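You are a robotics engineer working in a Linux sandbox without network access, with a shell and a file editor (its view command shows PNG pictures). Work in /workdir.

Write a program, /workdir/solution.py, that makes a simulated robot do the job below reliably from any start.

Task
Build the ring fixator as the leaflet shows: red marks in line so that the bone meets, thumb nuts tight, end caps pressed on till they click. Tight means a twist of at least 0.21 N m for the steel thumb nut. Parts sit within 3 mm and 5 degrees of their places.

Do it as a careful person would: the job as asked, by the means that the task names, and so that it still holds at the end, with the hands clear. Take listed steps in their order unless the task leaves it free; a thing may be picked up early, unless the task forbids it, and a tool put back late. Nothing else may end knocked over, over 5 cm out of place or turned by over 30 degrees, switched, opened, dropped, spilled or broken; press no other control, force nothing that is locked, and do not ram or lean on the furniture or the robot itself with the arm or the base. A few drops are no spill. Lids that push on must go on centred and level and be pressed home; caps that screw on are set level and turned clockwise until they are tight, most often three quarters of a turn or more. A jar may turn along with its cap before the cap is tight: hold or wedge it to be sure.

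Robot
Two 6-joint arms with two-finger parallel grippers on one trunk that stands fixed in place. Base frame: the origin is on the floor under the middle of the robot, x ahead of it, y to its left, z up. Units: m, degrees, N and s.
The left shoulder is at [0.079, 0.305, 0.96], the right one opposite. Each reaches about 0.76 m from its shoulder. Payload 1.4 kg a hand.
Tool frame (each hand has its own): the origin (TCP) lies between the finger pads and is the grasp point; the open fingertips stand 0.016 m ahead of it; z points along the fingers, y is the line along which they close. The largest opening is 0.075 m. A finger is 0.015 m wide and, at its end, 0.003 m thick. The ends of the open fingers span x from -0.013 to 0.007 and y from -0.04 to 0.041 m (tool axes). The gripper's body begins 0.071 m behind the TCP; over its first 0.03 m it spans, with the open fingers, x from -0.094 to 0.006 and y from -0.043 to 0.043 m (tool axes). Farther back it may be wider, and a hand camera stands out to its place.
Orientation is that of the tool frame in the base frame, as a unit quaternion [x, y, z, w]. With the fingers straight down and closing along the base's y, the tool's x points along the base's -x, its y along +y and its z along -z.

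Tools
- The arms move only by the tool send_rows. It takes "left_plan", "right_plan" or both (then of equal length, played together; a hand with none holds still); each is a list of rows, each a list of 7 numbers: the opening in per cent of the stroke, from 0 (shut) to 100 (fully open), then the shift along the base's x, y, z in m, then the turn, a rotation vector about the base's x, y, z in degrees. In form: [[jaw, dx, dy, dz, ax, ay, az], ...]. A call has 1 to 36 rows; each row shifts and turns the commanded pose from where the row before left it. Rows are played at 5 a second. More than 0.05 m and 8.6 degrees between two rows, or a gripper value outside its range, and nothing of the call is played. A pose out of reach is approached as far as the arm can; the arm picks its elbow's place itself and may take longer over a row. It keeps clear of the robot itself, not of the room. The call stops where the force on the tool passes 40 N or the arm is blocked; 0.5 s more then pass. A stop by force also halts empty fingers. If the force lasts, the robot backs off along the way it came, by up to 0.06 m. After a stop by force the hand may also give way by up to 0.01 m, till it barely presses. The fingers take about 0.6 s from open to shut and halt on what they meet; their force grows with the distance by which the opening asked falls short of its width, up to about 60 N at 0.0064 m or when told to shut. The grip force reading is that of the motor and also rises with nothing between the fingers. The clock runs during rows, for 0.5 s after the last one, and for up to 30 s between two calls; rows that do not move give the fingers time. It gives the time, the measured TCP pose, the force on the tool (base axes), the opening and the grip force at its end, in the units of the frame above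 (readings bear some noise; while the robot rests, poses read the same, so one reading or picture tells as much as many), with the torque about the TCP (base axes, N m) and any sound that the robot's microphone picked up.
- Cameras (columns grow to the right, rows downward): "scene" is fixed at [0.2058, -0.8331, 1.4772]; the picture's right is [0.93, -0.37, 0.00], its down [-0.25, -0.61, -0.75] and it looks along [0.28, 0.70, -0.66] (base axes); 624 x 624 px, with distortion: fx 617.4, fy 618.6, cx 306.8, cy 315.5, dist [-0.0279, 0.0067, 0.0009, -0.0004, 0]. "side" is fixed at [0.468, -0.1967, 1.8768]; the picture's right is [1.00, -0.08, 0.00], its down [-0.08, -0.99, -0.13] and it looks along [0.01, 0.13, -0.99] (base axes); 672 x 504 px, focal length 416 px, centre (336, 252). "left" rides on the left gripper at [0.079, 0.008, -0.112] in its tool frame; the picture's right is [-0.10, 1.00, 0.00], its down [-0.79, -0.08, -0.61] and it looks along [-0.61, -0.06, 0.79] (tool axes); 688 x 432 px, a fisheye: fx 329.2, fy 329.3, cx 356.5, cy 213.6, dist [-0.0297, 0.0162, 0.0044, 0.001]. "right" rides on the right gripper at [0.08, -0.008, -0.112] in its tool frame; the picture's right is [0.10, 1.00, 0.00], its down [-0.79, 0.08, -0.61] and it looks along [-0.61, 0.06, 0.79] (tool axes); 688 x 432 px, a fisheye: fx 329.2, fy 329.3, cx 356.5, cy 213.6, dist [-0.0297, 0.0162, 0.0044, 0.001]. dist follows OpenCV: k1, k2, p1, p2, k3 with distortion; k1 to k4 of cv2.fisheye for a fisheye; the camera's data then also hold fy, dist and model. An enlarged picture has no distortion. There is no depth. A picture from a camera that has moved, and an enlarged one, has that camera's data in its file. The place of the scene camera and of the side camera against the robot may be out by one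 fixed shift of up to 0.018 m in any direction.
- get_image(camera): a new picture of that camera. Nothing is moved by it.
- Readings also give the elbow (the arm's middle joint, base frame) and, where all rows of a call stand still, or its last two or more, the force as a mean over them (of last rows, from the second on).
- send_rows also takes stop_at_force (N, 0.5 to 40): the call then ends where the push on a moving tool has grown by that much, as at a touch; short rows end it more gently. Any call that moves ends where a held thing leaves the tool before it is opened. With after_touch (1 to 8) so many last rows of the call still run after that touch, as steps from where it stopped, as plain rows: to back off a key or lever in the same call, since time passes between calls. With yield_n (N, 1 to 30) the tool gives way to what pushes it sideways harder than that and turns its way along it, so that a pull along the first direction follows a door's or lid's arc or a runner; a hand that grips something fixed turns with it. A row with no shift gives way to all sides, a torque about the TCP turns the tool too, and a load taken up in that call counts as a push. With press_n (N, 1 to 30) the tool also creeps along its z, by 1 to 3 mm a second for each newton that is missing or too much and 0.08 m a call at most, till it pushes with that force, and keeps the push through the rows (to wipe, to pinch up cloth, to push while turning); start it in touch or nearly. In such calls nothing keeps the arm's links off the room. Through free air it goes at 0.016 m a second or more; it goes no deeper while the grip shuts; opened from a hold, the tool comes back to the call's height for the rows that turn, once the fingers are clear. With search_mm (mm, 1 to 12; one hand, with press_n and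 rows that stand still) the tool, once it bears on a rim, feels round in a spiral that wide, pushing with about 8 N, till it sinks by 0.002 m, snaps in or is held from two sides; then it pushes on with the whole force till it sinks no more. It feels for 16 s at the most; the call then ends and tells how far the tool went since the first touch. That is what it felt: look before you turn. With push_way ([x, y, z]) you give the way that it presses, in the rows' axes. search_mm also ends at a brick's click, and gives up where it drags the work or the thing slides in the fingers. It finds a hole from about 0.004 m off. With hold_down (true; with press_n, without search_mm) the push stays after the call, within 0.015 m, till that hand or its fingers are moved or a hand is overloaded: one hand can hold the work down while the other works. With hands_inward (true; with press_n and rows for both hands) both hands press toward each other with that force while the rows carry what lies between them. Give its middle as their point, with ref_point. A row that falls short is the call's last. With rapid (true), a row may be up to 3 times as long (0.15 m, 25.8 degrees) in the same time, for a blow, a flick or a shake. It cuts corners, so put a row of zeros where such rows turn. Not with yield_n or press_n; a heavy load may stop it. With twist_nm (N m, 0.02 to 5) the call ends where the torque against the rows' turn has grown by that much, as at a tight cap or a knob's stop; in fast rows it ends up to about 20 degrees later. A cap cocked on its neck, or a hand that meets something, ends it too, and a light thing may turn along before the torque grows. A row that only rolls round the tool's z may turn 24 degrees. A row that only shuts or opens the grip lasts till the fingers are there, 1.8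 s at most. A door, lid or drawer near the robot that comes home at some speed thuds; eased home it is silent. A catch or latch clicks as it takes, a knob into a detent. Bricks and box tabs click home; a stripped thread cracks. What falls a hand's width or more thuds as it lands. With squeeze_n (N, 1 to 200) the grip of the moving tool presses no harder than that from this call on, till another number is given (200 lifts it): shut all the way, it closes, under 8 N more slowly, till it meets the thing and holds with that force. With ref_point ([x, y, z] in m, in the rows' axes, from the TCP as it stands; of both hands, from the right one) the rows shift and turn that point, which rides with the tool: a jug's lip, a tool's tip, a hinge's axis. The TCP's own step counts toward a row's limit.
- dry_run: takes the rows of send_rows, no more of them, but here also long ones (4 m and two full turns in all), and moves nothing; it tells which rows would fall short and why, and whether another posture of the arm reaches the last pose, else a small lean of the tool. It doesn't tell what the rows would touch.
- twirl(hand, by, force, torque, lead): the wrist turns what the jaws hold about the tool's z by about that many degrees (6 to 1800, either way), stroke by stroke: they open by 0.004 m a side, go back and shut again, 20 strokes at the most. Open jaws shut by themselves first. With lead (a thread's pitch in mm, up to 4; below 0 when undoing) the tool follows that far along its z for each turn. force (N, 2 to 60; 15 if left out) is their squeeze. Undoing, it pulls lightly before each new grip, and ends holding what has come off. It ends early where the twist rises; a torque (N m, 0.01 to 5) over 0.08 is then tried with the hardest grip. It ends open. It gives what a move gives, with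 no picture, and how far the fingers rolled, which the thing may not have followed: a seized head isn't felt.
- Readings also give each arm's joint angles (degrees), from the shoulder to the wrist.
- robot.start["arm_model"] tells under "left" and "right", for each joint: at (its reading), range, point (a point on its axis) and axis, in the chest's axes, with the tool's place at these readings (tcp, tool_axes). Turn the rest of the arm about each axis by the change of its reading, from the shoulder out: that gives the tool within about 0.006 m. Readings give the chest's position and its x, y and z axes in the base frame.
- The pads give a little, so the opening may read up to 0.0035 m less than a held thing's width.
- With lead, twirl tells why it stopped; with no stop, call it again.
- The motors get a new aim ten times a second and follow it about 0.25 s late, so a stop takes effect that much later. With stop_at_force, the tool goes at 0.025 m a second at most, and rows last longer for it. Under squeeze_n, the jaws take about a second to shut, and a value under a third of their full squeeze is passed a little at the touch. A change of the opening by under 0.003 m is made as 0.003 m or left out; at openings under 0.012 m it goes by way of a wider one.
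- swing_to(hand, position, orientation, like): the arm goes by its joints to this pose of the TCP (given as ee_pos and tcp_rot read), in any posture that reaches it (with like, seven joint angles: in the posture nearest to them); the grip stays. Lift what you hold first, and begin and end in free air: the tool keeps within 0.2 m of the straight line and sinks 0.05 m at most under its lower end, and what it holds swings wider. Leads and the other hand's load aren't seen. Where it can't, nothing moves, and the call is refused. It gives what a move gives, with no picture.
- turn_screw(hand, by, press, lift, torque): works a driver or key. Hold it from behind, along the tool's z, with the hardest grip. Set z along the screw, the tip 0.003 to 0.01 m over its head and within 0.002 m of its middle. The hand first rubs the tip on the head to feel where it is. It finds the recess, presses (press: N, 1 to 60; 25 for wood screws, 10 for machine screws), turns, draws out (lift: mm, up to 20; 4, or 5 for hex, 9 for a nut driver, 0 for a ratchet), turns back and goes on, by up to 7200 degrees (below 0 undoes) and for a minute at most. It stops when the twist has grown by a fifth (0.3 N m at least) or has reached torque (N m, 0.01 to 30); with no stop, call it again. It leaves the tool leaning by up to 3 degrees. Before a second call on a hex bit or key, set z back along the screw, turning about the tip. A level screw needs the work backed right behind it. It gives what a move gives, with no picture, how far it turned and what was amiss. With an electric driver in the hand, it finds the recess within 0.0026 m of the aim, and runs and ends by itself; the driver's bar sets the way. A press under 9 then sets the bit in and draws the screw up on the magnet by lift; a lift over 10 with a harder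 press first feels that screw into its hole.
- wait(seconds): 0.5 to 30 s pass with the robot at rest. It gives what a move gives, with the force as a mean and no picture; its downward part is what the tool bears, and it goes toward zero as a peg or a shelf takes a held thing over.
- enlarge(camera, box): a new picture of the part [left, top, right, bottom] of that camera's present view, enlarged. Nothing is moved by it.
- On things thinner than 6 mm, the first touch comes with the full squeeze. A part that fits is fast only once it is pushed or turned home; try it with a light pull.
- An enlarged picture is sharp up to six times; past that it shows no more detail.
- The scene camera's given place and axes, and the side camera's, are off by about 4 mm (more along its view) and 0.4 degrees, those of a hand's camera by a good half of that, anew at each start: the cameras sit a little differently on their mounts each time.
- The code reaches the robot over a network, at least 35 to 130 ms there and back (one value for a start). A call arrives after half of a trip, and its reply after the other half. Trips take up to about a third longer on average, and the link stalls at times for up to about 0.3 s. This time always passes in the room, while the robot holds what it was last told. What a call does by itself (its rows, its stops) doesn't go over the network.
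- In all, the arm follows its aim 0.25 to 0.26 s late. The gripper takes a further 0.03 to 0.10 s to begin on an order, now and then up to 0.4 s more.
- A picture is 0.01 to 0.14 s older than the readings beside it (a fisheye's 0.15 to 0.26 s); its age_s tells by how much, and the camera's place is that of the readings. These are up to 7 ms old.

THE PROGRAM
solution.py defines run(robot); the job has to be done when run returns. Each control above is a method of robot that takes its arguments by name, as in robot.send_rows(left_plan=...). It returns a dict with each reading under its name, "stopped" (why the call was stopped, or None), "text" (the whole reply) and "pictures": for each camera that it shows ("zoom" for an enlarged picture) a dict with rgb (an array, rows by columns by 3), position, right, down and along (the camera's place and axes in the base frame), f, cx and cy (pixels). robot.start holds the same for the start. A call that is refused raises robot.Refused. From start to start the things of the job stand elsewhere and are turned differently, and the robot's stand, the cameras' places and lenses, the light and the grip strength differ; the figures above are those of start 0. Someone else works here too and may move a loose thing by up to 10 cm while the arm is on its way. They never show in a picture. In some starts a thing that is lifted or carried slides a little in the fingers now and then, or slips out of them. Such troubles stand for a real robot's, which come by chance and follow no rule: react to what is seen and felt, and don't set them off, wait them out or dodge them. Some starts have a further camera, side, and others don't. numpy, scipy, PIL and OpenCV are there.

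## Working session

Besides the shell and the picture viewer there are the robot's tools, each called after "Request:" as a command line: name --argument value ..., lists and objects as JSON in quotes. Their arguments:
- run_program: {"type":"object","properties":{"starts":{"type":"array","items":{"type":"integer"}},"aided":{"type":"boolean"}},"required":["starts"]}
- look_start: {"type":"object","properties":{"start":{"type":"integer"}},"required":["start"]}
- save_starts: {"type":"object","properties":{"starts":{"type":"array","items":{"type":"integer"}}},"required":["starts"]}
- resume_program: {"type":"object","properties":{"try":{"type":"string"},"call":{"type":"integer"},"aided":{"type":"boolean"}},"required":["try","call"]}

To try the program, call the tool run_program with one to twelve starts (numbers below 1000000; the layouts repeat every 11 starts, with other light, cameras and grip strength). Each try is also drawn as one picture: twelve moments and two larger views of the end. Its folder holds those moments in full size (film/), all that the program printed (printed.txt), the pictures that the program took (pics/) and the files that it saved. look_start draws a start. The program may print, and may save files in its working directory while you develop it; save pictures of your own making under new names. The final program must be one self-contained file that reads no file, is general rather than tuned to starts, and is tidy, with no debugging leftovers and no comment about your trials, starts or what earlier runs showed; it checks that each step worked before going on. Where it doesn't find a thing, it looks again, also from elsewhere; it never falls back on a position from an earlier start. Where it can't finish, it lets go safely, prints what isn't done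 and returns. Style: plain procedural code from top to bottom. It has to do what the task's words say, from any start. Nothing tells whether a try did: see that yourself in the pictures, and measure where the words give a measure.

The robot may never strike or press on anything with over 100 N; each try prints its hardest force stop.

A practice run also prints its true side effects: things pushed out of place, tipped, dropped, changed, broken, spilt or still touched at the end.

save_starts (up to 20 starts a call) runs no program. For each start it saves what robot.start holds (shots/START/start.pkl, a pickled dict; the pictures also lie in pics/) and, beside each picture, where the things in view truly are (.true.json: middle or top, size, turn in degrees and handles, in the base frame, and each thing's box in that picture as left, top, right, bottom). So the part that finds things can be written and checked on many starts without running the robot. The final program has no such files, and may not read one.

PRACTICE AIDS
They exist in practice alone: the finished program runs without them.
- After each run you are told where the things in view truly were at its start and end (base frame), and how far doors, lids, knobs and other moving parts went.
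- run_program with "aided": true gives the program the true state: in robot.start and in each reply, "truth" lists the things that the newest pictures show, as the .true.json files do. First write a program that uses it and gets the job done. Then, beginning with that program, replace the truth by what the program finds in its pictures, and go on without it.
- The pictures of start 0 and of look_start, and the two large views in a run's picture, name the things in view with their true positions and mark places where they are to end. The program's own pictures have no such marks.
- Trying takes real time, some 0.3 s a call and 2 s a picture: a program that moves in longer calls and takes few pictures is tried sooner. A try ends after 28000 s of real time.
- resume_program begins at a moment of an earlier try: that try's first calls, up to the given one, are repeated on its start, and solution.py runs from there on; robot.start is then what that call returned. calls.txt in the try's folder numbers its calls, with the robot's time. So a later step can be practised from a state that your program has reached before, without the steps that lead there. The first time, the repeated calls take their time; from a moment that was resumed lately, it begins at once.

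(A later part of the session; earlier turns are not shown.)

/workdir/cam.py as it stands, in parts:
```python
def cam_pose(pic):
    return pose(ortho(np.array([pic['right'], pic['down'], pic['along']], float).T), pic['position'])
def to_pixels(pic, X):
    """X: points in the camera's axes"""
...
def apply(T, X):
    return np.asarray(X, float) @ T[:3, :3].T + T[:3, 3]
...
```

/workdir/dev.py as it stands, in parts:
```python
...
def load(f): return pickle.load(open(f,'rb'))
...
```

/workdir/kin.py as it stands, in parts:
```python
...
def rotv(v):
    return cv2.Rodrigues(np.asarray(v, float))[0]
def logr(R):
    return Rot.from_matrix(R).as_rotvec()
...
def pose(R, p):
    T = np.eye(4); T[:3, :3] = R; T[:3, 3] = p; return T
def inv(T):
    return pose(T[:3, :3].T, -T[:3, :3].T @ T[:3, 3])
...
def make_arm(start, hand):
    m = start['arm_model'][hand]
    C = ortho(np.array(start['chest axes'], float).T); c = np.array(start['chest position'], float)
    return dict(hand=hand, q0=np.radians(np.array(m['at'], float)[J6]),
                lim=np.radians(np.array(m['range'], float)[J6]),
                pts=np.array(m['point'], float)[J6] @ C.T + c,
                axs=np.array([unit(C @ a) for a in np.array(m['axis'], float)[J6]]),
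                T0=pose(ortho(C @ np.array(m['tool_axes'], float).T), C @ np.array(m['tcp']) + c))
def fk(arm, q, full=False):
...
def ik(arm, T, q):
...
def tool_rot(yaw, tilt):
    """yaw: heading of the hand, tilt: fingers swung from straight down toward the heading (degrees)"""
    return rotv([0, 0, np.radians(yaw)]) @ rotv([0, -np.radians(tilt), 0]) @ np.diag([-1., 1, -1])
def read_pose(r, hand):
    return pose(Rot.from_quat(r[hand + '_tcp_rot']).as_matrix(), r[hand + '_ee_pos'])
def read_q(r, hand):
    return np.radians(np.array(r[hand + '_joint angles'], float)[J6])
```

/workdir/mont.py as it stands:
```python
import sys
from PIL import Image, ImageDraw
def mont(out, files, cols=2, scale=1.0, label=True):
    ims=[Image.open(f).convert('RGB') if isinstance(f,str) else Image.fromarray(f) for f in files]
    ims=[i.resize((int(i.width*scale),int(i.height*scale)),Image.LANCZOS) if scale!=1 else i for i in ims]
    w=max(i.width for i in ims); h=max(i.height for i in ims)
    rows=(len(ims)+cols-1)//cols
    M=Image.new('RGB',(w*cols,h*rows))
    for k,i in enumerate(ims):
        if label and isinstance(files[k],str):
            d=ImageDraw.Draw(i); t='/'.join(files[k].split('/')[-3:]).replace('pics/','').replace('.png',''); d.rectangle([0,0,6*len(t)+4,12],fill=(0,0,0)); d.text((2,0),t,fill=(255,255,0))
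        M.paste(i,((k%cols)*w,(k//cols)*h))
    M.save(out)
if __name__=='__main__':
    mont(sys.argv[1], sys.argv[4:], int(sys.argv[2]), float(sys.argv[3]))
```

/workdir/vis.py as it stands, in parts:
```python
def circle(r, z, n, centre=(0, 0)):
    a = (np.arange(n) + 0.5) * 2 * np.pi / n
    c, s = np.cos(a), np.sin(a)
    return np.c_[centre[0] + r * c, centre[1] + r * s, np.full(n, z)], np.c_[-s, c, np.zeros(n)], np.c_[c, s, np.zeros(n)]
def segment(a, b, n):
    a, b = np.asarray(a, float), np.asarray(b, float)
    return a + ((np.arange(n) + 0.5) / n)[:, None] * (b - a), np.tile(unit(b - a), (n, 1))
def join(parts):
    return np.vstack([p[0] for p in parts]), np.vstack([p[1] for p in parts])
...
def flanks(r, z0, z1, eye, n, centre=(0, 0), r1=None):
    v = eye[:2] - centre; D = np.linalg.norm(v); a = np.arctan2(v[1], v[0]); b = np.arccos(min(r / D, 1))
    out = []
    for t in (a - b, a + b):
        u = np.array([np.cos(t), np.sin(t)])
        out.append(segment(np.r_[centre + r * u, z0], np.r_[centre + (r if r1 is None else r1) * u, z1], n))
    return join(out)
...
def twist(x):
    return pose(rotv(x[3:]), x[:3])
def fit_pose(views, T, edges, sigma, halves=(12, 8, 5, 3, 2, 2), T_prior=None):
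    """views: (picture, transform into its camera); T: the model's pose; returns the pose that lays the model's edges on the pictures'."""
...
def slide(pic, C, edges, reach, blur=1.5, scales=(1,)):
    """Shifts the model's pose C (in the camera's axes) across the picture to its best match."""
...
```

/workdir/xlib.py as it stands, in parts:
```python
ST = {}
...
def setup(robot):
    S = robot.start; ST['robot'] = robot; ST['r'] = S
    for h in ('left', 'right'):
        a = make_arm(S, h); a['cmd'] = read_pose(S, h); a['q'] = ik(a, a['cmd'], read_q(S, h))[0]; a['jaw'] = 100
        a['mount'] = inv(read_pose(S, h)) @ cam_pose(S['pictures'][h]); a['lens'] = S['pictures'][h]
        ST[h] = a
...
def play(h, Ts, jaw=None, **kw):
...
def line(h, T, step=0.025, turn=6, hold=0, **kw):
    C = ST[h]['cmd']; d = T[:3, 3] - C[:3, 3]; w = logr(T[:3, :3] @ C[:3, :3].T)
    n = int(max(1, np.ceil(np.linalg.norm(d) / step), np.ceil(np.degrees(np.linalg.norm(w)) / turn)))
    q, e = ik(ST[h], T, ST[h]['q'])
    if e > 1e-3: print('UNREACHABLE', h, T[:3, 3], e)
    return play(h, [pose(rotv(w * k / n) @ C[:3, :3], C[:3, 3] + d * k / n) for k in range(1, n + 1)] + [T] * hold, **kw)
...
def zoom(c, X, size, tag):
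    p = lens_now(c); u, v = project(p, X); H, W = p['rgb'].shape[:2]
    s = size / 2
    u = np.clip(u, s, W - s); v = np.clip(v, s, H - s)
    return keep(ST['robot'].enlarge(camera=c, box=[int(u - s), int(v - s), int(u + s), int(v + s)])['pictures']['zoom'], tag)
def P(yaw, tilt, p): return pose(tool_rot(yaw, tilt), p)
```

View /workdir/tmp/a.png

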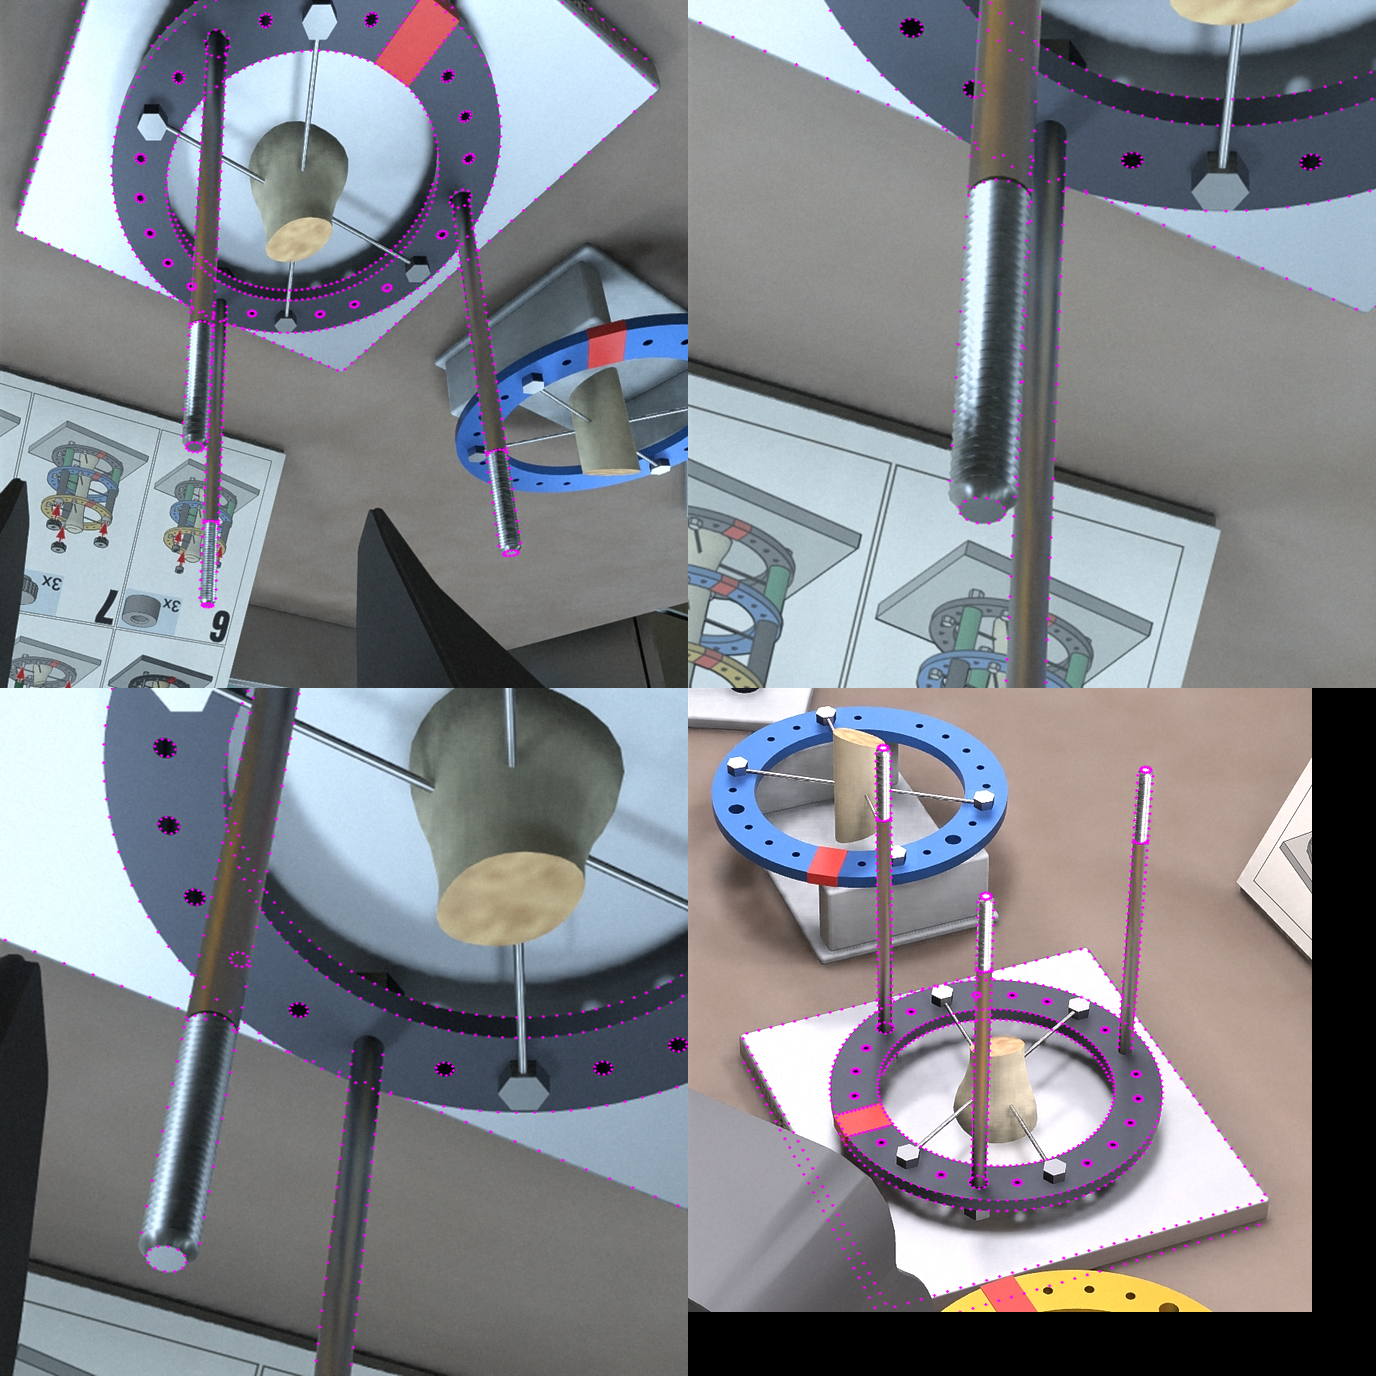

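```bash
cd /workdir; cat > e3.py << 'EOF'
def run(robot):
    setup(robot)
    B = np.array([t for t in robot.start['truth'] if t['name']=='fixator base'][0]['centre']); B[2]=0.80
    rng = np.random.default_rng(1)
    for h in ('right','left'):
        a = ST[h]; home = a['cmd'].copy(); sh = a['pts'][0]
        line(h, pose(home[:3,:3], home[:3,3]+[0,0,0.06]))
        rad = np.degrees(np.arctan2(*(B-sh)[1::-1])); n=0
        while n<22:
            yaw = rad+rng.uniform(-70,70); tilt=rng.uniform(-10,45); d=rng.uniform(0.0,0.16)
            R = tool_rot(yaw,tilt)@rotv([0,0,np.radians(rng.uniform(-25,25))])
            p = B-d*np.array([np.cos(np.radians(yaw)),np.sin(np.radians(yaw)),0]); p[2]=rng.uniform(0.965,1.02)
            T=pose(R,p); q,e=ik(a,T,a['q'])
            if e>1e-4 or q[2]<np.radians(25) or (np.minimum(q-a['lim'][:,0],a['lim'][:,1]-q)<0.08).any(): continue
            C=T@a['mount']
            if C[2,3]<0.96: continue
            uv=to_pixels(a['lens'],apply(inv(C),B))
            if uv[1]<70 or abs(uv[0]-350)>150: continue
            q0=a['q']; m=int(np.ceil(np.degrees(np.abs(q-q0).max())/3.5))
            Ts=[fk(a,q0+(q-q0)*k/m) for k in range(1,m+1)]
            if min(t[2,3] for t in Ts)<0.955: continue
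            play(h,Ts+[T]*2)
            zoom(h,B+[0,0,0.02],280,'k_%s_%02d'%(h,n)); n+=1
        T=P(rad,25,B+[-0.1*np.cos(np.radians(rad)),-0.1*np.sin(np.radians(rad)),0.18]); line(h,T,hold=2); q0=a['q'].copy()
        log=[]
        if h=='right':
          for j in range(6):
            for i,k in enumerate(list(range(1,9))+list(range(7,-9,-1))+list(range(-7,1))):
                q=q0.copy(); q[j]+=np.radians(0.2*k)
                r=play(h,[fk(a,q)]*2); log.append((j,q,{k:v for k,v in r.items() if k!='pictures'}))
                if i in (7,11,15,19,23,27,31): zoom(h,B+[0,0,0.02],280,'s_%d_%02d'%(j,i))
          pickle.dump(log,open('log.pkl','wb'))
        line(h, pose(home[:3,:3], home[:3,3]+[0,0,0.06]))
    pickle.dump({k:v for k,v in robot.start.items()},open('start.pkl','wb'))
EOF
cat kin.py cam.py xlib.py e3.py > solution.py
```

```text
(no output)
```

Request:
run_program --starts '[3,9,14]' --aided true

```text
start 3: the program ran to its end; ended at 378 s after 329 calls; force stops 0; side effects: none; picture: runs/005_start3/film.png
truly, at the start (base frame, m): fixator base middle [0.533, 0.0, 0.826], turned -90.0 degrees; blue fixator ring middle [0.601, 0.207, 0.788], turned -17.0 degrees; gold fixator ring middle [0.578, -0.231, 0.786], turned -172.0 degrees; long spacer middle [0.418, 0.349, 0.775], turned -75.0 degrees; short spacer middle [0.404, 0.402, 0.768], turned -75.0 degrees; steel collar middle [0.463, -0.381, 0.752], turned -84.0 degrees; long spacer middle [0.471, 0.363, 0.775], turned -75.0 degrees; short spacer middle [0.457, 0.416, 0.768], turned -75.0 degrees; steel collar middle [0.518, -0.375, 0.752], turned -84.0 degrees; long spacer middle [0.524, 0.378, 0.775], turned -75.0 degrees; short spacer middle [0.51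, 0.431, 0.768], turned -75.0 degrees; steel collar middle [0.573, -0.37, 0.752], turned -84.0 degrees; steel thumb nut middle [0.468, -0.43, 0.755], turned -84.0 degrees; end cap middle [0.473, -0.48, 0.756], turned -84.0 degrees; steel thumb nut middle [0.523, -0.425, 0.755], turned -84.0 degrees; end cap middle [0.528, -0.475, 0.756], turned -84.0 degrees
truly, at the end (base frame, m): fixator base middle [0.533, 0.0, 0.826], turned -90.0 degrees; blue fixator ring middle [0.601, 0.207, 0.788], turned -17.0 degrees; gold fixator ring middle [0.578, -0.231, 0.786], turned -172.0 degrees; long spacer middle [0.418, 0.349, 0.775], turned -75.0 degrees; short spacer middle [0.404, 0.402, 0.768], turned -75.0 degrees; steel collar middle [0.463, -0.381, 0.752], turned -84.0 degrees; long spacer middle [0.471, 0.363, 0.775], turned -75.0 degrees; short spacer middle [0.457, 0.416, 0.768], turned -75.0 degrees; steel collar middle [0.518, -0.375, 0.752], turned -84.0 degrees; long spacer middle [0.524, 0.378, 0.775], turned -75.0 degrees; short spacer middle [0.51, 0.431, 0.768], turned -75.0 degrees; steel collar middle [0.573, -0.37, 0.752], turned -84.0 degrees; steel thumb nut middle [0.468, -0.43, 0.755], turned -84.0 degrees; end cap middle [0.473, -0.48, 0.756], turned -84.0 degrees; steel thumb nut middle [0.523, -0.425, 0.755], turned -84.0 degrees; end cap middle [0.528, -0.475, 0.756], turned -84.0 degrees
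UNREACHABLE left [0.2988 0.4053 1.0432] 0.011676981014979855
UNREACHABLE left [0.2988 0.4053 1.0432] 0.011676981014979918

start 9: the program ran to its end; ended at 394 s after 329 calls; force stops 0; side effects: none; picture: runs/005_start9/film.png
truly, at the start (base frame, m): fixator base middle [0.533, 0.0, 0.826], turned -90.0 degrees; blue fixator ring middle [0.548, 0.2, 0.788], turned -35.0 degrees; gold fixator ring middle [0.529, -0.235, 0.786], turned -165.0 degrees; long spacer middle [0.46, 0.368, 0.775], turned -93.0 degrees; short spacer middle [0.463, 0.423, 0.768], turned -93.0 degrees; steel collar middle [0.498, -0.377, 0.752], turned -83.0 degrees; long spacer middle [0.514, 0.365, 0.775], turned -93.0 degrees; short spacer middle [0.517, 0.42, 0.768], turned -93.0 degrees; steel collar middle [0.552, -0.371, 0.752], turned -83.0 degrees; long spacer middle [0.569, 0.362, 0.775], turned -93.0 degrees; short spacer middle [0.572, 0.417, 0.768], turned -93.0 degrees; steel collar middle [0.607, -0.364, 0.752], turned -83.0 degrees; steel thumb nut middle [0.503, -0.427, 0.755], turned -83.0 degrees; end cap middle [0.509, -0.477, 0.756], turned -83.0 degrees; steel thumb nut middle [0.558, -0.42, 0.755], turned -83.0 degrees; end cap middle [0.564, -0.47, 0.756], turned -83.0 degrees
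truly, at the end (base frame, m): fixator base middle [0.533, 0.0, 0.826], turned -90.0 degrees; blue fixator ring middle [0.548, 0.2, 0.788], turned -35.0 degrees; gold fixator ring middle [0.529, -0.235, 0.786], turned -165.0 degrees; long spacer middle [0.46, 0.368, 0.775], turned -93.0 degrees; short spacer middle [0.463, 0.423, 0.768], turned -93.0 degrees; steel collar middle [0.498, -0.377, 0.752], turned -83.0 degrees; long spacer middle [0.514, 0.365, 0.775], turned -93.0 degrees; short spacer middle [0.517, 0.42, 0.768], turned -93.0 degrees; steel collar middle [0.552, -0.371, 0.752], turned -83.0 degrees; long spacer middle [0.569, 0.362, 0.775], turned -93.0 degrees; short spacer middle [0.572, 0.417, 0.768], turned -93.0 degrees; steel collar middle [0.607, -0.364, 0.752], turned -83.0 degrees; steel thumb nut middle [0.503, -0.427, 0.755], turned -83.0 degrees; end cap middle [0.509, -0.477, 0.756], turned -83.0 degrees; steel thumb nut middle [0.558, -0.42, 0.755], turned -83.0 degrees; end cap middle [0.564, -0.47, 0.756], turned -83.0 degrees
UNREACHABLE right [ 0.2173 -0.5083  1.0479] 0.015742983336037807
UNREACHABLE right [ 0.2173 -0.5083  1.0479] 0.01574298333603816

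start 14: the program crashed; ended at 1 s after 2 calls; force stops 0; side effects: none; picture: runs/005_start14/film.png
truly, at the start (base frame, m): fixator base middle [0.533, 0.0, 0.826], turned -90.0 degrees; blue fixator ring middle [0.601, 0.207, 0.788], turned -17.0 degrees; gold fixator ring middle [0.578, -0.231, 0.786], turned -172.0 degrees; long spacer middle [0.418, 0.349, 0.775], turned -75.0 degrees; short spacer middle [0.404, 0.402, 0.768], turned -75.0 degrees; steel collar middle [0.463, -0.381, 0.752], turned -84.0 degrees; long spacer middle [0.471, 0.363, 0.775], turned -75.0 degrees; short spacer middle [0.457, 0.416, 0.768], turned -75.0 degrees; steel collar middle [0.518, -0.375, 0.752], turned -84.0 degrees; long spacer middle [0.524, 0.378, 0.775], turned -75.0 degrees; short spacer middle [0.51, 0.431, 0.768], turned -75.0 degrees; steel collar middle [0.573, -0.37, 0.752], turned -84.0 degrees; steel thumb nut middle [0.468, -0.43, 0.755], turned -84.0 degrees; end cap middle [0.473, -0.48, 0.756], turned -84.0 degrees; steel thumb nut middle [0.523, -0.425, 0.755], turned -84.0 degrees; end cap middle [0.528, -0.475, 0.756], turned -84.0 degrees
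truly, at the end (base frame, m): fixator base middle [0.533, 0.0, 0.826], turned -90.0 degrees; blue fixator ring middle [0.601, 0.207, 0.788], turned -17.0 degrees; gold fixator ring middle [0.578, -0.231, 0.786], turned -172.0 degrees; long spacer middle [0.418, 0.349, 0.775], turned -75.0 degrees; short spacer middle [0.404, 0.402, 0.768], turned -75.0 degrees; steel collar middle [0.463, -0.381, 0.752], turned -84.0 degrees; long spacer middle [0.471, 0.363, 0.775], turned -75.0 degrees; short spacer middle [0.457, 0.416, 0.768], turned -75.0 degrees; steel collar middle [0.518, -0.375, 0.752], turned -84.0 degrees; long spacer middle [0.524, 0.378, 0.775], turned -75.0 degrees; short spacer middle [0.51, 0.431, 0.768], turned -75.0 degrees; steel collar middle [0.573, -0.37, 0.752], turned -84.0 degrees; steel thumb nut middle [0.468, -0.43, 0.755], turned -84.0 degrees; end cap middle [0.473, -0.48, 0.756], turned -84.0 degrees; steel thumb nut middle [0.523, -0.425, 0.755], turned -84.0 degrees; end cap middle [0.528, -0.475, 0.756], turned -84.0 degrees
UNREACHABLE right [ 0.2106 -0.5075  1.0884] 0.08475333321279206
Traceback (most recent call last):
  File "solution.py", line 154, in run
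    play(h,Ts+[T]*2)
    ~~~~^^^^^^^^^^^^
  File "solution.py", line 104, in play
    r = note(ST['robot'].send_rows(**{h + '_plan': rows[i:i + 36]}, **kw))
             ~~~~~~~~~~~~~~~~~~~~~^^^^^^^^^^^^^^^^^^^^^^^^^^^^^^^^^^^^^^^
Refused: row 1 steps farther than a row can; nothing moved
```

```bash
cd /workdir; ls runs; cat runs/*_start3/printed.txt
```

```text
002_start0
003_start0
004_start0
005_start14
005_start3
005_start9
UNREACHABLE left [0.2988 0.4053 1.0432] 0.011676981014979855
UNREACHABLE left [0.2988 0.4053 1.0432] 0.011676981014979918
```

```bash
cd /workdir; cat > models.py << 'EOF'

ROD_TOP, ROD_R, THREAD_Z, RING_Z, RING_T = 0.173, 0.00295, 0.1395, 0.028, 0.006
RODS = np.array([[0.06, 0], [-0.03, 0.05196], [-0.03, -0.05196]])
def ring_edges(eye, z=0.0):
    """A ring's own axes: origin in the middle of its upper face, the red mark toward -x."""
    parts = []
    for r, side in ((0.07, 1), (0.0499, -1)):
        parts.append(circle(r, z, 120)[:2])
        X, t, n = circle(r, z - RING_T, 120); k = side * ((eye - X) * n).sum(1) > 0.2 * np.linalg.norm(eye - [0, 0, z])
        parts.append((X[k], t[k]))
    for a in range(15, 360, 15):
        if a not in (180, 90, 270, 30, 210):
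            parts.append(circle(0.0037 if a in (120, 240) else 0.00172, z, 8, 0.06 * np.array([np.cos(np.radians(a)), np.sin(np.radians(a))])))
    for s in (-1, 1): parts.append(segment([-0.051, s * 0.007, z], [-0.069, s * 0.007, z], 10))
    return join(parts)
def base_edges(eye):
    parts = [ring_edges(eye, RING_Z)]
    c = np.array([[1, 1], [-1, 1], [-1, -1], [1, -1]]) * [0.0838, 0.0892]
    for i in range(4): parts.append(segment(np.r_[c[i], 0.0115], np.r_[c[i - 1], 0.0115], 20))
    for c in RODS:
        parts.append(flanks(ROD_R, RING_Z, ROD_TOP - 0.001, eye, 40, c))
        parts.append(circle(0.002, ROD_TOP, 12, c))
        X, t, n = circle(ROD_R, THREAD_Z, 16, c); k = ((eye - X) * n).sum(1) > 0; parts.append((X[k], t[k]))
    return join(parts)
EOF
echo "exec(open('/workdir/models.py').read())" >> dev.py
cat > t3.py << 'EOF'
from dev import *
import glob,sys
for D in ['runs/005_start3/','runs/005_start9/']:
    B=pose(np.eye(3),[0.533,0,0.74]); out={}
    for f in sorted(glob.glob(D+'[ks]_*.pkl')):
        pic,r=load(f); C=inv(cam_pose(pic))@B
        C,s=slide(pic,C,base_edges,60,2.5,(0.96,1,1.04))
        C,q,rms,cov=fit_pose([(pic,np.eye(4))],C,base_edges,[0.02]*3+[0.1]*3,(24,16,12,12,8,8,5,3,2,2))
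        out[f.split('/')[-1][:-4]]=(C,q,rms,cov,cam_pose(pic),r)
        if '/k_' in f:
            h=f.split('_')[-2]; S=load(D+'start.pkl'); M=inv(read_pose(S,h))@cam_pose(S['pictures'][h])
            Tt=B@inv(C)@inv(M); Tr=read_pose(r,h)
            print(f[-14:],'%.2f %.2f'%(q,rms),np.round(np.degrees(read_q(r,h))),'dp',np.round(1000*(Tt[:3,3]-Tr[:3,3]),1),'dR tool',np.round(np.degrees(logr(Tr[:3,:3].T@Tt[:3,:3])),2))
    pickle.dump(out,open(D+'fits.pkl','wb'))
EOF
time python3 t3.py
```

```text
/k_left_00.pkl 0.91 0.33 [36. 39. 54. 70. 97. 36.] dp [-3.5  6.4 -1.5] dR tool [-1.5   1.37 -2.91]
/k_left_01.pkl 0.89 0.34 [31. 44. 48. 66. 88.  9.] dp [-4.9  6.6 -1.8] dR tool [-0.67  1.96 -3.24]
/k_left_02.pkl 0.93 0.34 [ 33.  24.  75.  64.  90. -14.] dp [-3.9  8.7 -0.4] dR tool [ 0.17  2.05 -3.49]
/k_left_03.pkl 0.88 0.35 [ 17.  40.  48.  77.  65. -66.] dp [-3.8  8.1 -1.1] dR tool [ 1.81  1.02 -4.22]
/k_left_04.pkl 0.91 0.35 [29. 20. 84. 49. 88. 17.] dp [-4.2  7.9 -1.9] dR tool [-0.92  1.75 -3.56]
/k_left_05.pkl 0.91 0.34 [ 44.  11. 100.  34. 106.  -3.] dp [-3.9  9.4 -4.9] dR tool [-0.06  1.94 -2.64]
/k_left_06.pkl 0.91 0.34 [ 41.  33.  65.  63. 100.   5.] dp [-4.5  7.6 -1.8] dR tool [-0.51  1.87 -2.78]
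/k_left_07.pkl 0.91 0.34 [21. 23. 84. 46. 75. -4.] dp [-5.1  6.6 -1.7] dR tool [-0.24  1.99 -3.8 ]
/k_left_08.pkl 0.88 0.36 [ 39.  30.  72.  58. 100.  35.] dp [-3.1  7.7 -1.8] dR tool [-1.45  1.35 -2.91]
/k_left_09.pkl 0.90 0.36 [29. 16. 86. 48. 86.  6.] dp [-5.4  6.7 -2.7] dR tool [-0.58  1.98 -3.22]
/k_left_10.pkl 0.88 0.33 [ 36.  22.  79.  56.  93. -16.] dp [-3.9  9.1 -1.7] dR tool [ 0.29  1.97 -3.23]
/k_left_11.pkl 0.91 0.35 [ 29.  32.  67.  58.  79. -49.] dp [-4.3  9.1 -2.5] dR tool [ 1.54  1.62 -3.57]
/k_left_12.pkl 0.92 0.34 [ 30.  15.  88.  52.  86. -26.] dp [-4.3  9.5 -2.1] dR tool [ 0.63  1.93 -3.54]
/k_left_13.pkl 0.87 0.36 [ 29.  46.  44.  72.  80. -45.] dp [-4.1  8.5 -1.4] dR tool [ 1.35  1.76 -3.59]
/k_left_14.pkl 0.86 0.34 [ 30.  43.  48.  76.  85. -41.] dp [-3.4  9.6 -0.5] dR tool [ 1.14  1.7  -3.71]
/k_left_15.pkl 0.88 0.36 [37. 32. 68. 61. 98. 24.] dp [-3.6  7.8 -2. ] dR tool [-1.22  1.59 -3.04]
/k_left_16.pkl 0.90 0.35 [34. 42. 50. 77. 92. -0.] dp [-3.9  6.7  0.3] dR tool [-0.33  1.88 -3.14]
/k_left_17.pkl 0.91 0.36 [ 28.  29.  71.  54.  80. -27.] dp [-5.1  8.  -2.6] dR tool [ 0.74  1.97 -3.58]
/k_left_18.pkl 0.92 0.33 [ 29.  25.  71.  67.  86. -18.] dp [-4.3  8.4 -0.2] dR tool [ 0.21  1.88 -3.66]
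/k_left_19.pkl 0.92 0.33 [28. 24. 69. 71. 86. -8.] dp [-4.7  6.8  0.2] dR tool [-0.05  1.97 -3.39]
/k_left_20.pkl 0.92 0.35 [26. 35. 54. 70. 83.  3.] dp [-4.8  6.2 -0.6] dR tool [-0.55  1.9  -3.52]
/k_left_21.pkl 0.89 0.36 [38. 48. 42. 74. 97.  2.] dp [-3.7  8.4 -1.3] dR tool [-0.41  1.95 -3.16]
k_right_00.pkl 0.91 0.42 [ 34.  32.  56.  74.  90. -18.] dp [-1.8 -1.6 -5.4] dR tool [-1.74  0.51  0.56]
k_right_01.pkl 0.90 0.35 [ 42.  25.  67.  70. 102.  48.] dp [ 1.5 -1.9 -5.2] dR tool [-0.31  1.6   0.35]
k_right_02.pkl 0.91 0.39 [ 18.  36.  54.  75.  73. -38.] dp [-3.2  1.4 -3.2] dR tool [-1.77 -0.19  0.64]
k_right_03.pkl 0.89 0.38 [ 16.  40.  53.  71.  68. -33.] dp [-2.4  1.4 -2.6] dR tool [-1.75 -0.12  0.78]
k_right_04.pkl 0.90 0.38 [ 14.  36.  54.  73.  61. -48.] dp [-3.4  1.7 -2.7] dR tool [-1.68 -0.58  0.78]
k_right_05.pkl 0.90 0.40 [ 39.  48.  34.  82. 102.  36.] dp [ 1.4 -1.9 -5.4] dR tool [-0.67  1.63  0.36]
k_right_06.pkl 0.88 0.42 [38. 37. 54. 70. 98.  7.] dp [-1.3 -0.1 -6.1] dR tool [-1.41  1.19  0.22]
k_right_07.pkl 0.90 0.38 [ 43.  37.  55.  72. 104.  29.] dp [ 0.9 -2.  -6. ] dR tool [-0.81  1.65  0.23]
k_right_08.pkl 0.84 0.40 [28. 30. 66. 70. 87.  6.] dp [-1.2  0.7 -4.3] dR tool [-1.41  0.91  0.46]
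k_right_09.pkl 0.86 0.41 [ 42.  28.  72.  63. 100.   3.] dp [-0.8 -2.  -6.4] dR tool [-1.45  1.11  0.36]
k_right_10.pkl 0.88 0.41 [35. 40. 46. 72. 94.  6.] dp [-1.  -0.  -5.6] dR tool [-1.48  1.09  0.18]
k_right_11.pkl 0.89 0.40 [ 42.  34.  60.  66. 102.  12.] dp [-0.1 -1.8 -6.6] dR tool [-1.25  1.36  0.36]
k_right_12.pkl 0.87 0.42 [29. 38. 48. 84. 88. 11.] dp [-0.9  0.7 -4.1] dR tool [-1.47  1.09  0.36]
k_right_13.pkl 0.90 0.42 [ 31.  33.  55.  70.  87. -10.] dp [-1.1 -1.2 -5.1] dR tool [-1.63  0.7   0.61]
k_right_14.pkl 0.91 0.38 [ 44.  24.  76.  61. 107.  55.] dp [ 2.1 -2.8 -5.9] dR tool [-0.09  1.62  0.27]
k_right_15.pkl 0.90 0.39 [ 45.  29.  71.  58. 114.  64.] dp [ 2.7 -3.  -6.2] dR tool [0.13 1.61 0.01]
k_right_16.pkl 0.89 0.43 [36. 18. 81. 54. 94.  2.] dp [-1.3  0.  -5.8] dR tool [-1.43  0.97  0.24]
k_right_17.pkl 0.91 0.38 [ 50.  36.  58.  67. 121.  48.] dp [ 3.  -3.8 -6.8] dR tool [-0.41  1.94  0.1 ]
k_right_18.pkl 0.91 0.40 [ 51.  24.  84.  46. 120.  21.] dp [ 2.3 -2.5 -7.9] dR tool [-1.01  1.5  -0.15]
k_right_19.pkl 0.87 0.35 [ 14.  33.  61.  72.  62. -87.] dp [-3.9  0.1 -3.5] dR tool [-0.9  -1.32  0.74]
k_right_20.pkl 0.90 0.38 [ 40.  48.  38.  78. 107.  54.] dp [ 2.4 -2.9 -5.9] dR tool [-0.09  1.72  0.23]
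k_right_21.pkl 0.86 0.37 [ 17.  29.  71.  59.  64. -59.] dp [-3.6  0.8 -3.8] dR tool [-1.56 -0.74  0.81]
/k_left_00.pkl 0.91 0.41 [ 48.  28.  72.  59. 116.  59.] dp [-4.2 -2.7 -0.1] dR tool [ 1.28 -0.37 -0.95]
/k_left_01.pkl 0.90 0.40 [36. 41. 48. 73. 98. 36.] dp [-3.8 -3.4  0.7] dR tool [ 1.4  -1.07 -0.6 ]
/k_left_02.pkl 0.89 0.39 [31. 46. 41. 71. 88.  9.] dp [-3.2 -2.1  0.9] dR tool [ 0.94 -1.47 -0.25]
/k_left_03.pkl 0.91 0.40 [ 33.  24.  72.  67.  90. -13.] dp [-3.1 -0.9  0.3] dR tool [ 0.44 -1.81 -0.68]
/k_left_04.pkl 0.89 0.44 [ 17.  43.  41.  82.  65. -67.] dp [-1.1  0.1  2. ] dR tool [-0.76 -1.41  0.17]
/k_left_05.pkl 0.91 0.41 [29. 20. 81. 52. 87. 17.] dp [-3.6 -0.2  1.6] dR tool [ 1.1  -1.49 -0.56]
/k_left_06.pkl 0.89 0.42 [ 44.  11.  97.  37. 106.  -3.] dp [-4.8 -1.1  0.4] dR tool [ 0.66 -1.53 -0.82]
/k_left_07.pkl 0.88 0.43 [ 41.  33.  62.  66. 100.   4.] dp [-4.3 -2.2 -0.5] dR tool [ 0.84 -1.51 -0.66]
/k_left_08.pkl 0.89 0.42 [30. 38. 45. 74. 89. 22.] dp [-3.5 -2.4  1.8] dR tool [ 1.18 -1.48 -0.47]
/k_left_09.pkl 0.91 0.42 [21. 23. 81. 49. 74. -4.] dp [-4.1 -0.9  2.3] dR tool [ 0.59 -1.66 -0.06]
/k_left_10.pkl 0.91 0.42 [ 39.  30.  70.  60. 101.  35.] dp [-3.8 -1.6  0.4] dR tool [ 1.34 -1.06 -0.75]
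/k_left_11.pkl 0.91 0.41 [29. 16. 83. 51. 86.  6.] dp [-4.3 -1.7  2. ] dR tool [ 0.98 -1.62 -0.33]
/k_left_12.pkl 0.87 0.40 [ 36.  22.  76.  58.  92. -16.] dp [-3.6 -0.5  0.6] dR tool [ 0.39 -1.82 -0.76]
/k_left_13.pkl 0.93 0.41 [ 29.  33.  64.  60.  79. -49.] dp [-3.2 -0.6  1.6] dR tool [-0.32 -1.64 -0.15]
/k_left_14.pkl 0.91 0.39 [ 30.  16.  85.  54.  86. -26.] dp [-3.  -0.8  1. ] dR tool [ 0.14 -1.84 -0.42]
/k_left_15.pkl 0.91 0.43 [ 29.  47.  40.  76.  80. -45.] dp [-2.4 -1.2  1.1] dR tool [-0.35 -1.67 -0.21]
/k_left_16.pkl 0.87 0.42 [ 30.  44.  42.  80.  85. -41.] dp [-1.7 -0.1  0.4] dR tool [-0.26 -1.72 -0.5 ]
/k_left_17.pkl 0.90 0.42 [37. 32. 64. 63. 98. 24.] dp [-3.2 -1.6  0.3] dR tool [ 1.22 -1.21 -0.65]
/k_left_18.pkl 0.92 0.41 [ 40.  32.  57.  69. 104.  37.] dp [-3.5 -2.4  0.6] dR tool [ 1.39 -0.83 -0.87]
/k_left_19.pkl 0.91 0.41 [34. 43. 44. 80. 91. -1.] dp [-3.  -2.2  0.2] dR tool [ 0.78 -1.67 -0.6 ]
/k_left_20.pkl 0.91 0.38 [ 28.  29.  67.  58.  80. -27.] dp [-3.6 -1.2  1.5] dR tool [ 0.1  -1.71 -0.19]
/k_left_21.pkl 0.92 0.39 [ 29.  26.  67.  71.  86. -18.] dp [-2.5 -0.5  0.6] dR tool [ 0.31 -1.84 -0.58]
k_right_00.pkl 0.90 0.37 [ 34.  32.  60.  71.  90. -17.] dp [ 1.5 -7.1 -1.1] dR tool [1.01 1.61 2.37]
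k_right_01.pkl 0.87 0.35 [ 42.  25.  70.  67. 102.  48.] dp [-0.1 -7.2 -3.3] dR tool [ 2.17 -0.19  1.97]
k_right_02.pkl 0.91 0.34 [ 18.  35.  58.  72.  73. -38.] dp [ 0.4 -4.7 -1.3] dR tool [0.34 1.59 2.79]
k_right_03.pkl 0.86 0.33 [ 16.  39.  57.  68.  68. -33.] dp [ 0.3 -4.6 -1.8] dR tool [0.48 1.54 2.76]
k_right_04.pkl 0.91 0.35 [ 14.  35.  58.  70.  61. -48.] dp [ 0.6 -4.1 -2.6] dR tool [-0.05  1.49  2.93]
k_right_05.pkl 0.88 0.38 [ 39.  47.  39.  78. 102.  36.] dp [ 0.5 -7.  -2.9] dR tool [2.24 0.29 2.08]
k_right_06.pkl 0.88 0.38 [38. 37. 57. 67. 98.  8.] dp [-0.2 -5.5 -2.3] dR tool [1.71 1.21 1.91]
k_right_07.pkl 0.89 0.37 [ 44.  36.  59.  69. 105.  29.] dp [ 0.9 -7.5 -2.6] dR tool [2.26 0.57 1.91]
k_right_08.pkl 0.85 0.37 [28. 30. 69. 68. 88.  6.] dp [-0.2 -5.5 -1.5] dR tool [1.66 1.16 2.32]
k_right_09.pkl 0.86 0.36 [ 43.  27.  75.  60. 100.   4.] dp [ 1.  -7.3 -2.1] dR tool [1.71 1.21 2.01]
k_right_10.pkl 0.89 0.37 [35. 38. 50. 68. 95.  6.] dp [-0.4 -5.6 -2.3] dR tool [1.63 1.06 1.97]
k_right_11.pkl 0.88 0.36 [ 42.  33.  65.  63. 102.  12.] dp [ 1.  -7.4 -2.5] dR tool [1.97 1.08 1.99]
k_right_12.pkl 0.87 0.40 [29. 36. 54. 79. 89. 11.] dp [ 0.1 -5.6 -1.2] dR tool [1.84 0.88 2.33]
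k_right_13.pkl 0.91 0.37 [ 31.  32.  60.  66.  87. -10.] dp [ 0.7 -6.6 -2.3] dR tool [1.24 1.5  2.39]
k_right_14.pkl 0.90 0.36 [ 45.  24.  79.  58. 108.  55.] dp [ 0.3 -7.6 -3.8] dR tool [ 2.28 -0.47  1.87]
k_right_15.pkl 0.91 0.38 [ 45.  29.  74.  55. 114.  64.] dp [-0.8 -6.3 -3.9] dR tool [ 2.07 -0.74  1.5 ]
k_right_16.pkl 0.89 0.39 [36. 17. 84. 51. 94.  2.] dp [-0.5 -6.3 -3.4] dR tool [1.47 1.19 1.97]
k_right_17.pkl 0.91 0.41 [ 50.  36.  61.  64. 121.  48.] dp [ 0.7 -7.3 -3. ] dR tool [ 2.16 -0.28  1.42]
k_right_18.pkl 0.91 0.36 [ 51.  23.  87.  43. 120.  21.] dp [ 1.7 -8.2 -3.1] dR tool [2.   0.67 1.37]
k_right_19.pkl 0.90 0.39 [39. 21. 77. 54. 99. -4.] dp [-0.2 -5.8 -2.9] dR tool [1.37 1.37 1.76]
k_right_20.pkl 0.86 0.34 [ 14.  32.  65.  69.  62. -88.] dp [ 1.2 -3.5 -1.3] dR tool [-0.92  0.97  2.95]
k_right_21.pkl 0.90 0.36 [ 40.  46.  44.  74. 107.  54.] dp [-0.1 -6.8 -3.2] dR tool [ 2.31 -0.45  1.91]
real	0m17.739s
user	0m16.865s
sys	0m0.967s
```

```bash
cd /workdir; cat > t4.py << 'EOF'
from dev import *
from scipy.optimize import least_squares
def joints(arm,r):
    q=read_q(r,arm['hand']); T=read_pose(r,arm['hand'])
    for _ in range(2):
        F,J,_=fk(arm,q,True); e=np.r_[T[:3,3]-F[:3,3],logr(T[:3,:3]@F[:3,:3].T)]
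        W=np.r_[[1/0.0001]*3,[1/0.001]*3]; A=np.vstack([J*W[:,None],np.eye(6)/0.001]); b=np.r_[e*W,(read_q(r,arm['hand'])-q)/0.001]
        q=q+np.linalg.lstsq(A,b,rcond=None)[0]
    return q
def grav(arm,q):
    T,J,P=fk(arm,q,True); A=J[3:].T
    pts=[(P[1]+P[2])/2,(P[2]+P[3])/2,P[3],P[4],apply(T,[-0.0446,0,-0.09])]; m=[1.2,0.9,0.4,0.4,0.7]; first=[1,2,2,3,5]
    tau=np.zeros(6)
    for p,mm,f in zip(pts,m,first):
        for j in range(f+1): tau[j]+=A[j]@np.cross(p-P[j],[0,0,-9.81*mm])
    return tau
for D in ['runs/005_start3/','runs/005_start9/']:
    out=load(D+'fits.pkl'); S=load(D+'start.pkl')
    for h in ('left','right'):
        arm=make_arm(S,h); M=inv(read_pose(S,h))@cam_pose(S['pictures'][h])
        obs=[(v[0],joints(arm,v[5]),v[4],read_pose(v[5],h)) for k,v in out.items() if k.startswith('k_'+h)]
        tau=np.array([grav(arm,o[1]) for o in obs])
        print(D,h,'pose vs fk(q) mm',np.abs(np.array([fk(arm,read_q(v[5],h))[:3,3]-read_pose(v[5],h)[:3,3] for k,v in out.items() if k.startswith('k_'+h)])).mean(0)*1000)
        for mode in (0,1,2):
            def res(x,raw=False):
                B=pose(np.eye(3),[0.533,0,0.74])@twist(np.r_[x[12:14],0,0,0,x[14]]); R=[]
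                for (C,q,Cr,Tr),t in zip(obs,tau):
                    qq=q+x[:6]+(x[15:21]*t if mode else 0)
                    T=fk(arm,qq)@inv(fk(arm,q))@Tr
                    if mode==2: T=twist(x[21:27])@T
                    E=inv(T)@B@inv(C)@inv(M@twist(x[6:12]))
                    R.append(np.r_[E[:3,3]*1000,np.degrees(logr(E[:3,:3]))])
                R=np.array(R)
                if raw: return R
                return np.r_[(R/[.4,.4,.4,.15,.15,.15]).ravel(),x[:6]/0.04,x[6:9]/0.002,x[9:12]/0.005,x[12:14]/0.0005,x[14]/0.005,x[15:21]/0.01,x[21:24]/0.003,x[24:27]/0.005]
            x=least_squares(res,np.zeros(27),x_scale=0.001).x
            print(' rms',np.round(res(x,True).std(0),2),'off',np.round(np.degrees(x[:6]),2),'cam',np.round(x[6:9]*1000,1),np.round(np.degrees(x[9:12]),2),'comp',np.round(np.degrees(x[15:21]),2),np.round(x[21:24]*1000,1),np.round(np.degrees(x[24:]),2))
    log=load(D+'log.pkl'); arm=make_arm(S,'right'); M=inv(read_pose(S,'right'))@cam_pose(S['pictures']['right'])
    for j in range(6):
        L=[l for l in log if l[0]==j]
        print(j,' '.join('%d'%round(100*np.degrees(joints(arm,l[2])-l[1])[j]) for l in L))
        # vision vs. encoders
        e=[]
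        for i in (7,11,15,19,23,27,31):
            v=out['s_%d_%02d'%(j,i)]; T=pose(np.eye(3),[0.533,0,0.74])@inv(v[0])@inv(M); Tr=read_pose(v[5],'right'); e.append(np.r_[1000*(T[:3,3]-Tr[:3,3]),np.degrees(logr(T[:3,:3]@Tr[:3,:3].T))])
        e=np.array(e); e-=e.mean(0); print('    vis-enc sd',e.std(0).round(2), ' main', e[:,np.argmax(e[:,:3].std(0))].round(1))
EOF
time python3 t4.py
```

```text
runs/005_start3/ left pose vs fk(q) mm [0.1665 0.2656 0.2998]
 rms [0.36 0.65 0.4  0.08 0.06 0.13] off [-0.43  0.24  0.24  1.6   0.34  3.44] cam [ 0.7  0.9 -3.4] [-0.08  0.05 -0.07] comp [0. 0. 0. 0. 0. 0.] [0. 0. 0.] [0. 0. 0.]
 rms [0.31 0.62 0.36 0.09 0.06 0.13] off [-0.43  0.14 -2.12  1.68  0.38  3.43] cam [ 0.7  0.1 -2.7] [-0.06  0.02 -0.1 ] comp [ 0.    0.02  0.36  0.31 -0.25  0.  ] [0. 0. 0.] [0. 0. 0.]
 rms [0.27 0.57 0.2  0.05 0.04 0.12] off [-0.48 -0.29 -0.32  1.52  0.13  3.53] cam [ 0.7 -0.6 -2.8] [-0.2   0.01 -0.11] comp [-0.    0.03  0.12  0.42  0.16 -0.  ] [ 4.   5.4 -0.9] [ 0.32 -0.08 -0.13]
runs/005_start3/ right pose vs fk(q) mm [0.161  0.2584 0.2624]
 rms [0.33 0.57 0.4  0.06 0.09 0.1 ] off [-0.79 -0.13  0.33  0.75 -1.54  0.22] cam [ 2.3 -1.9  4.6] [ 0.    0.15 -0.01] comp [0. 0. 0. 0. 0. 0.] [0. 0. 0.] [0. 0. 0.]
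 rms [0.24 0.56 0.36 0.06 0.09 0.09] off [-0.78 -0.35 -1.85  0.77 -1.52  0.2 ] cam [ 2.2 -2.3  4.8] [0.03 0.17 0.01] comp [-0.    0.03  0.36  0.24 -0.17  0.  ] [0. 0. 0.] [0. 0. 0.]
 rms [0.19 0.55 0.18 0.06 0.07 0.1 ] off [-0.82 -1.01 -0.72  1.06 -1.65  0.21] cam [ 2.  -1.2  3.5] [0.   0.23 0.07] comp [ 0.    0.05  0.17  0.16 -0.23 -0.  ] [ 2.2 -3.6 -4.7] [-0.25 -0.    0.06]
0 -5 -8 -26 -10 -12 -13 -7 -27 -25 7 16 23 29 23 16 24 16 12 26 24 24 43 29 23 12 6 -8 -8 -7 -22 -8 -4
    vis-enc sd [0.61 0.9  0.14 0.06 0.03 0.11]  main [-1.1  0.6  0.6  0.8  1.  -1.2 -0.8]
1 -39 -14 -35 -51 -21 -46 -67 -20 -4 -40 -12 5 26 24 43 6 25 12 35 36 23 41 35 26 -17 -36 -56 -70 -18 -40 -64 -25
    vis-enc sd [0.18 0.23 0.16 0.09 0.03 0.07]  main [-0.2  0.1 -0.3 -0.2  0.2  0.   0.4]
2 14 38 90 74 84 13 42 33 8 -8 3 52 3 0 -30 38 24 -27 -7 89 43 31 21 3 4 55 43 72 53 18 41 76
    vis-enc sd [0.24 0.3  0.21 0.05 0.06 0.06]  main [ 0.   0.4 -0.4 -0.1 -0.4  0.1  0.4]
3 -58 -37 -58 15 -12 1 7 -27 -5 37 56 -23 -5 31 54 -42 -2 22 64 35 -44 -24 0 -35 -34 -36 -25 -45 -26 -55 -76 25
    vis-enc sd [0.2  0.33 0.09 0.03 0.06 0.06]  main [-0.1 -0.1  0.7  0.   0.1 -0.1 -0.4]
4 -12 0 -27 -21 -41 -13 -14 -34 -14 10 31 20 40 3 30 50 27 -6 17 37 56 0 20 42 20 0 -21 29 9 -13 -33 0
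    vis-enc sd [0.24 0.5  0.09 0.02 0.04 0.1 ]  main [ 0.2 -0.2  0.  -0.6 -0.5 -0.1  1.1]
5 -18 0 -20 -40 -21 -41 -12 -30 -11 9 -9 11 31 18 38 20 40 33 22 41 16 36 19 1 -10 7 -12 4 -21 -6 -25 -2
    vis-enc sd [0.44 0.33 0.21 0.14 0.04 0.15]  main [ 0.6 -0.2 -0.2 -0.2  0.2 -0.7  0.6]
runs/005_start9/ left pose vs fk(q) mm [0.1649 0.2009 0.2783]
 rms [0.38 0.58 0.55 0.06 0.08 0.11] off [ 0.07 -0.65  1.   -1.53 -0.68  0.54] cam [-0.3 -2.  -1.4] [-0.45  0.    0.  ] comp [0. 0. 0. 0. 0. 0.] [0. 0. 0.] [0. 0. 0.]
 rms [0.39 0.6  0.42 0.07 0.09 0.12] off [ 0.05 -1.57  1.77 -1.67 -0.71  0.49] cam [-0.3 -2.5 -0.9] [-0.46  0.    0.01] comp [-0.    0.06 -0.08  0.19  0.49 -0.01] [0. 0. 0.] [0. 0. 0.]
 rms [0.28 0.55 0.2  0.06 0.06 0.1 ] off [-0.24 -0.49  0.16 -1.85 -0.95  0.64] cam [-0.1 -2.1 -0.4] [-0.32 -0.05 -0.06] comp [-0.    0.03  0.1   0.24 -0.04 -0.  ] [-0.1  4.1  0. ] [ 0.19 -0.34  0.05]
runs/005_start9/ right pose vs fk(q) mm [0.1786 0.267  0.2564]
 rms [0.53 0.7  0.85 0.09 0.14 0.11] off [-0.07  0.24  0.16  1.16  0.97  2.42] cam [-1.7 -0.2 -0.9] [-0.22 -0.57 -0.29] comp [0. 0. 0. 0. 0. 0.] [0. 0. 0.] [0. 0. 0.]
 rms [0.42 0.66 0.83 0.08 0.13 0.1 ] off [-0.05  0.43 -4.67  1.38  1.02  2.42] cam [-1.8 -0.5 -0.6] [-0.12 -0.52 -0.24] comp [-0.    0.01  0.79  0.   -0.7   0.  ] [0. 0. 0.] [0. 0. 0.]
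 rms [0.2  0.63 0.33 0.06 0.06 0.08] off [-0.71 -0.29 -0.08  1.02  0.65  2.39] cam [-2.5 -0.3 -1.7] [-0.2  -0.34 -0.07] comp [ 0.    0.03  0.09  0.23 -0.42  0.  ] [ 5.6 -4.4 -3.7] [-0.53 -0.28  0.21]
0 22 5 -6 -4 5 4 -7 -5 4 6 16 21 12 26 30 28 27 25 33 31 31 30 27 20 12 2 -6 -3 0 -7 -2 6
    vis-enc sd [0.6  0.96 0.15 0.03 0.05 0.15]  main [-1.2  0.7  0.9  0.8  0.9 -1.  -1.1]
1 -86 -100 -110 -75 -97 -74 -95 -115 -93 -75 -55 -51 -36 -30 -9 -9 -65 -42 -25 -35 -15 -28 -34 -49 -68 -90 -102 -76 -96 -100 -64 -84
    vis-enc sd [0.22 0.37 0.19 0.06 0.04 0.05]  main [-0.  -0.8 -0.1  0.2 -0.1  0.4  0.4]
2 381 323 350 364 353 283 304 325 342 309 314 311 369 303 312 293 285 301 363 337 303 334 331 340 322 403 378 405 376 344 323 350
    vis-enc sd [0.16 0.32 0.21 0.05 0.04 0.05]  main [ 0.4 -0.3 -0.1 -0.   0.2  0.3 -0.5]
3 -271 -316 -329 -316 -327 -301 -320 -321 -273 -306 -286 -274 -247 -298 -266 -246 -307 -287 -279 -259 -330 -307 -288 -317 -338 -282 -300 -324 -344 -271 -308 -318
    vis-enc sd [0.17 0.24 0.33 0.05 0.05 0.03]  main [ 0.5  0.2  0.1  0.1 -0.5 -0.2 -0.2]
4 -8 21 -2 1 -20 -18 -11 -12 8 31 29 50 8 29 49 12 29 54 31 51 10 30 53 73 51 31 10 29 11 -13 0 8
    vis-enc sd [0.28 0.38 0.17 0.07 0.06 0.09]  main [ 0.6 -0.4  0.4 -0.  -0.5 -0.2  0.3]
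5 22 -2 -19 -10 -26 -13 -15 -33 -13 11 -18 1 23 43 13 -5 13 27 15 29 49 17 39 20 3 -15 0 -18 5 -13 3 -12
    vis-enc sd [0.17 0.26 0.11 0.03 0.03 0.07]  main [ 0.   0.5 -0.3  0.1 -0.3 -0.2  0.1]
real	0m16.099s
user	0m16.215s
sys	0m0.052s
```

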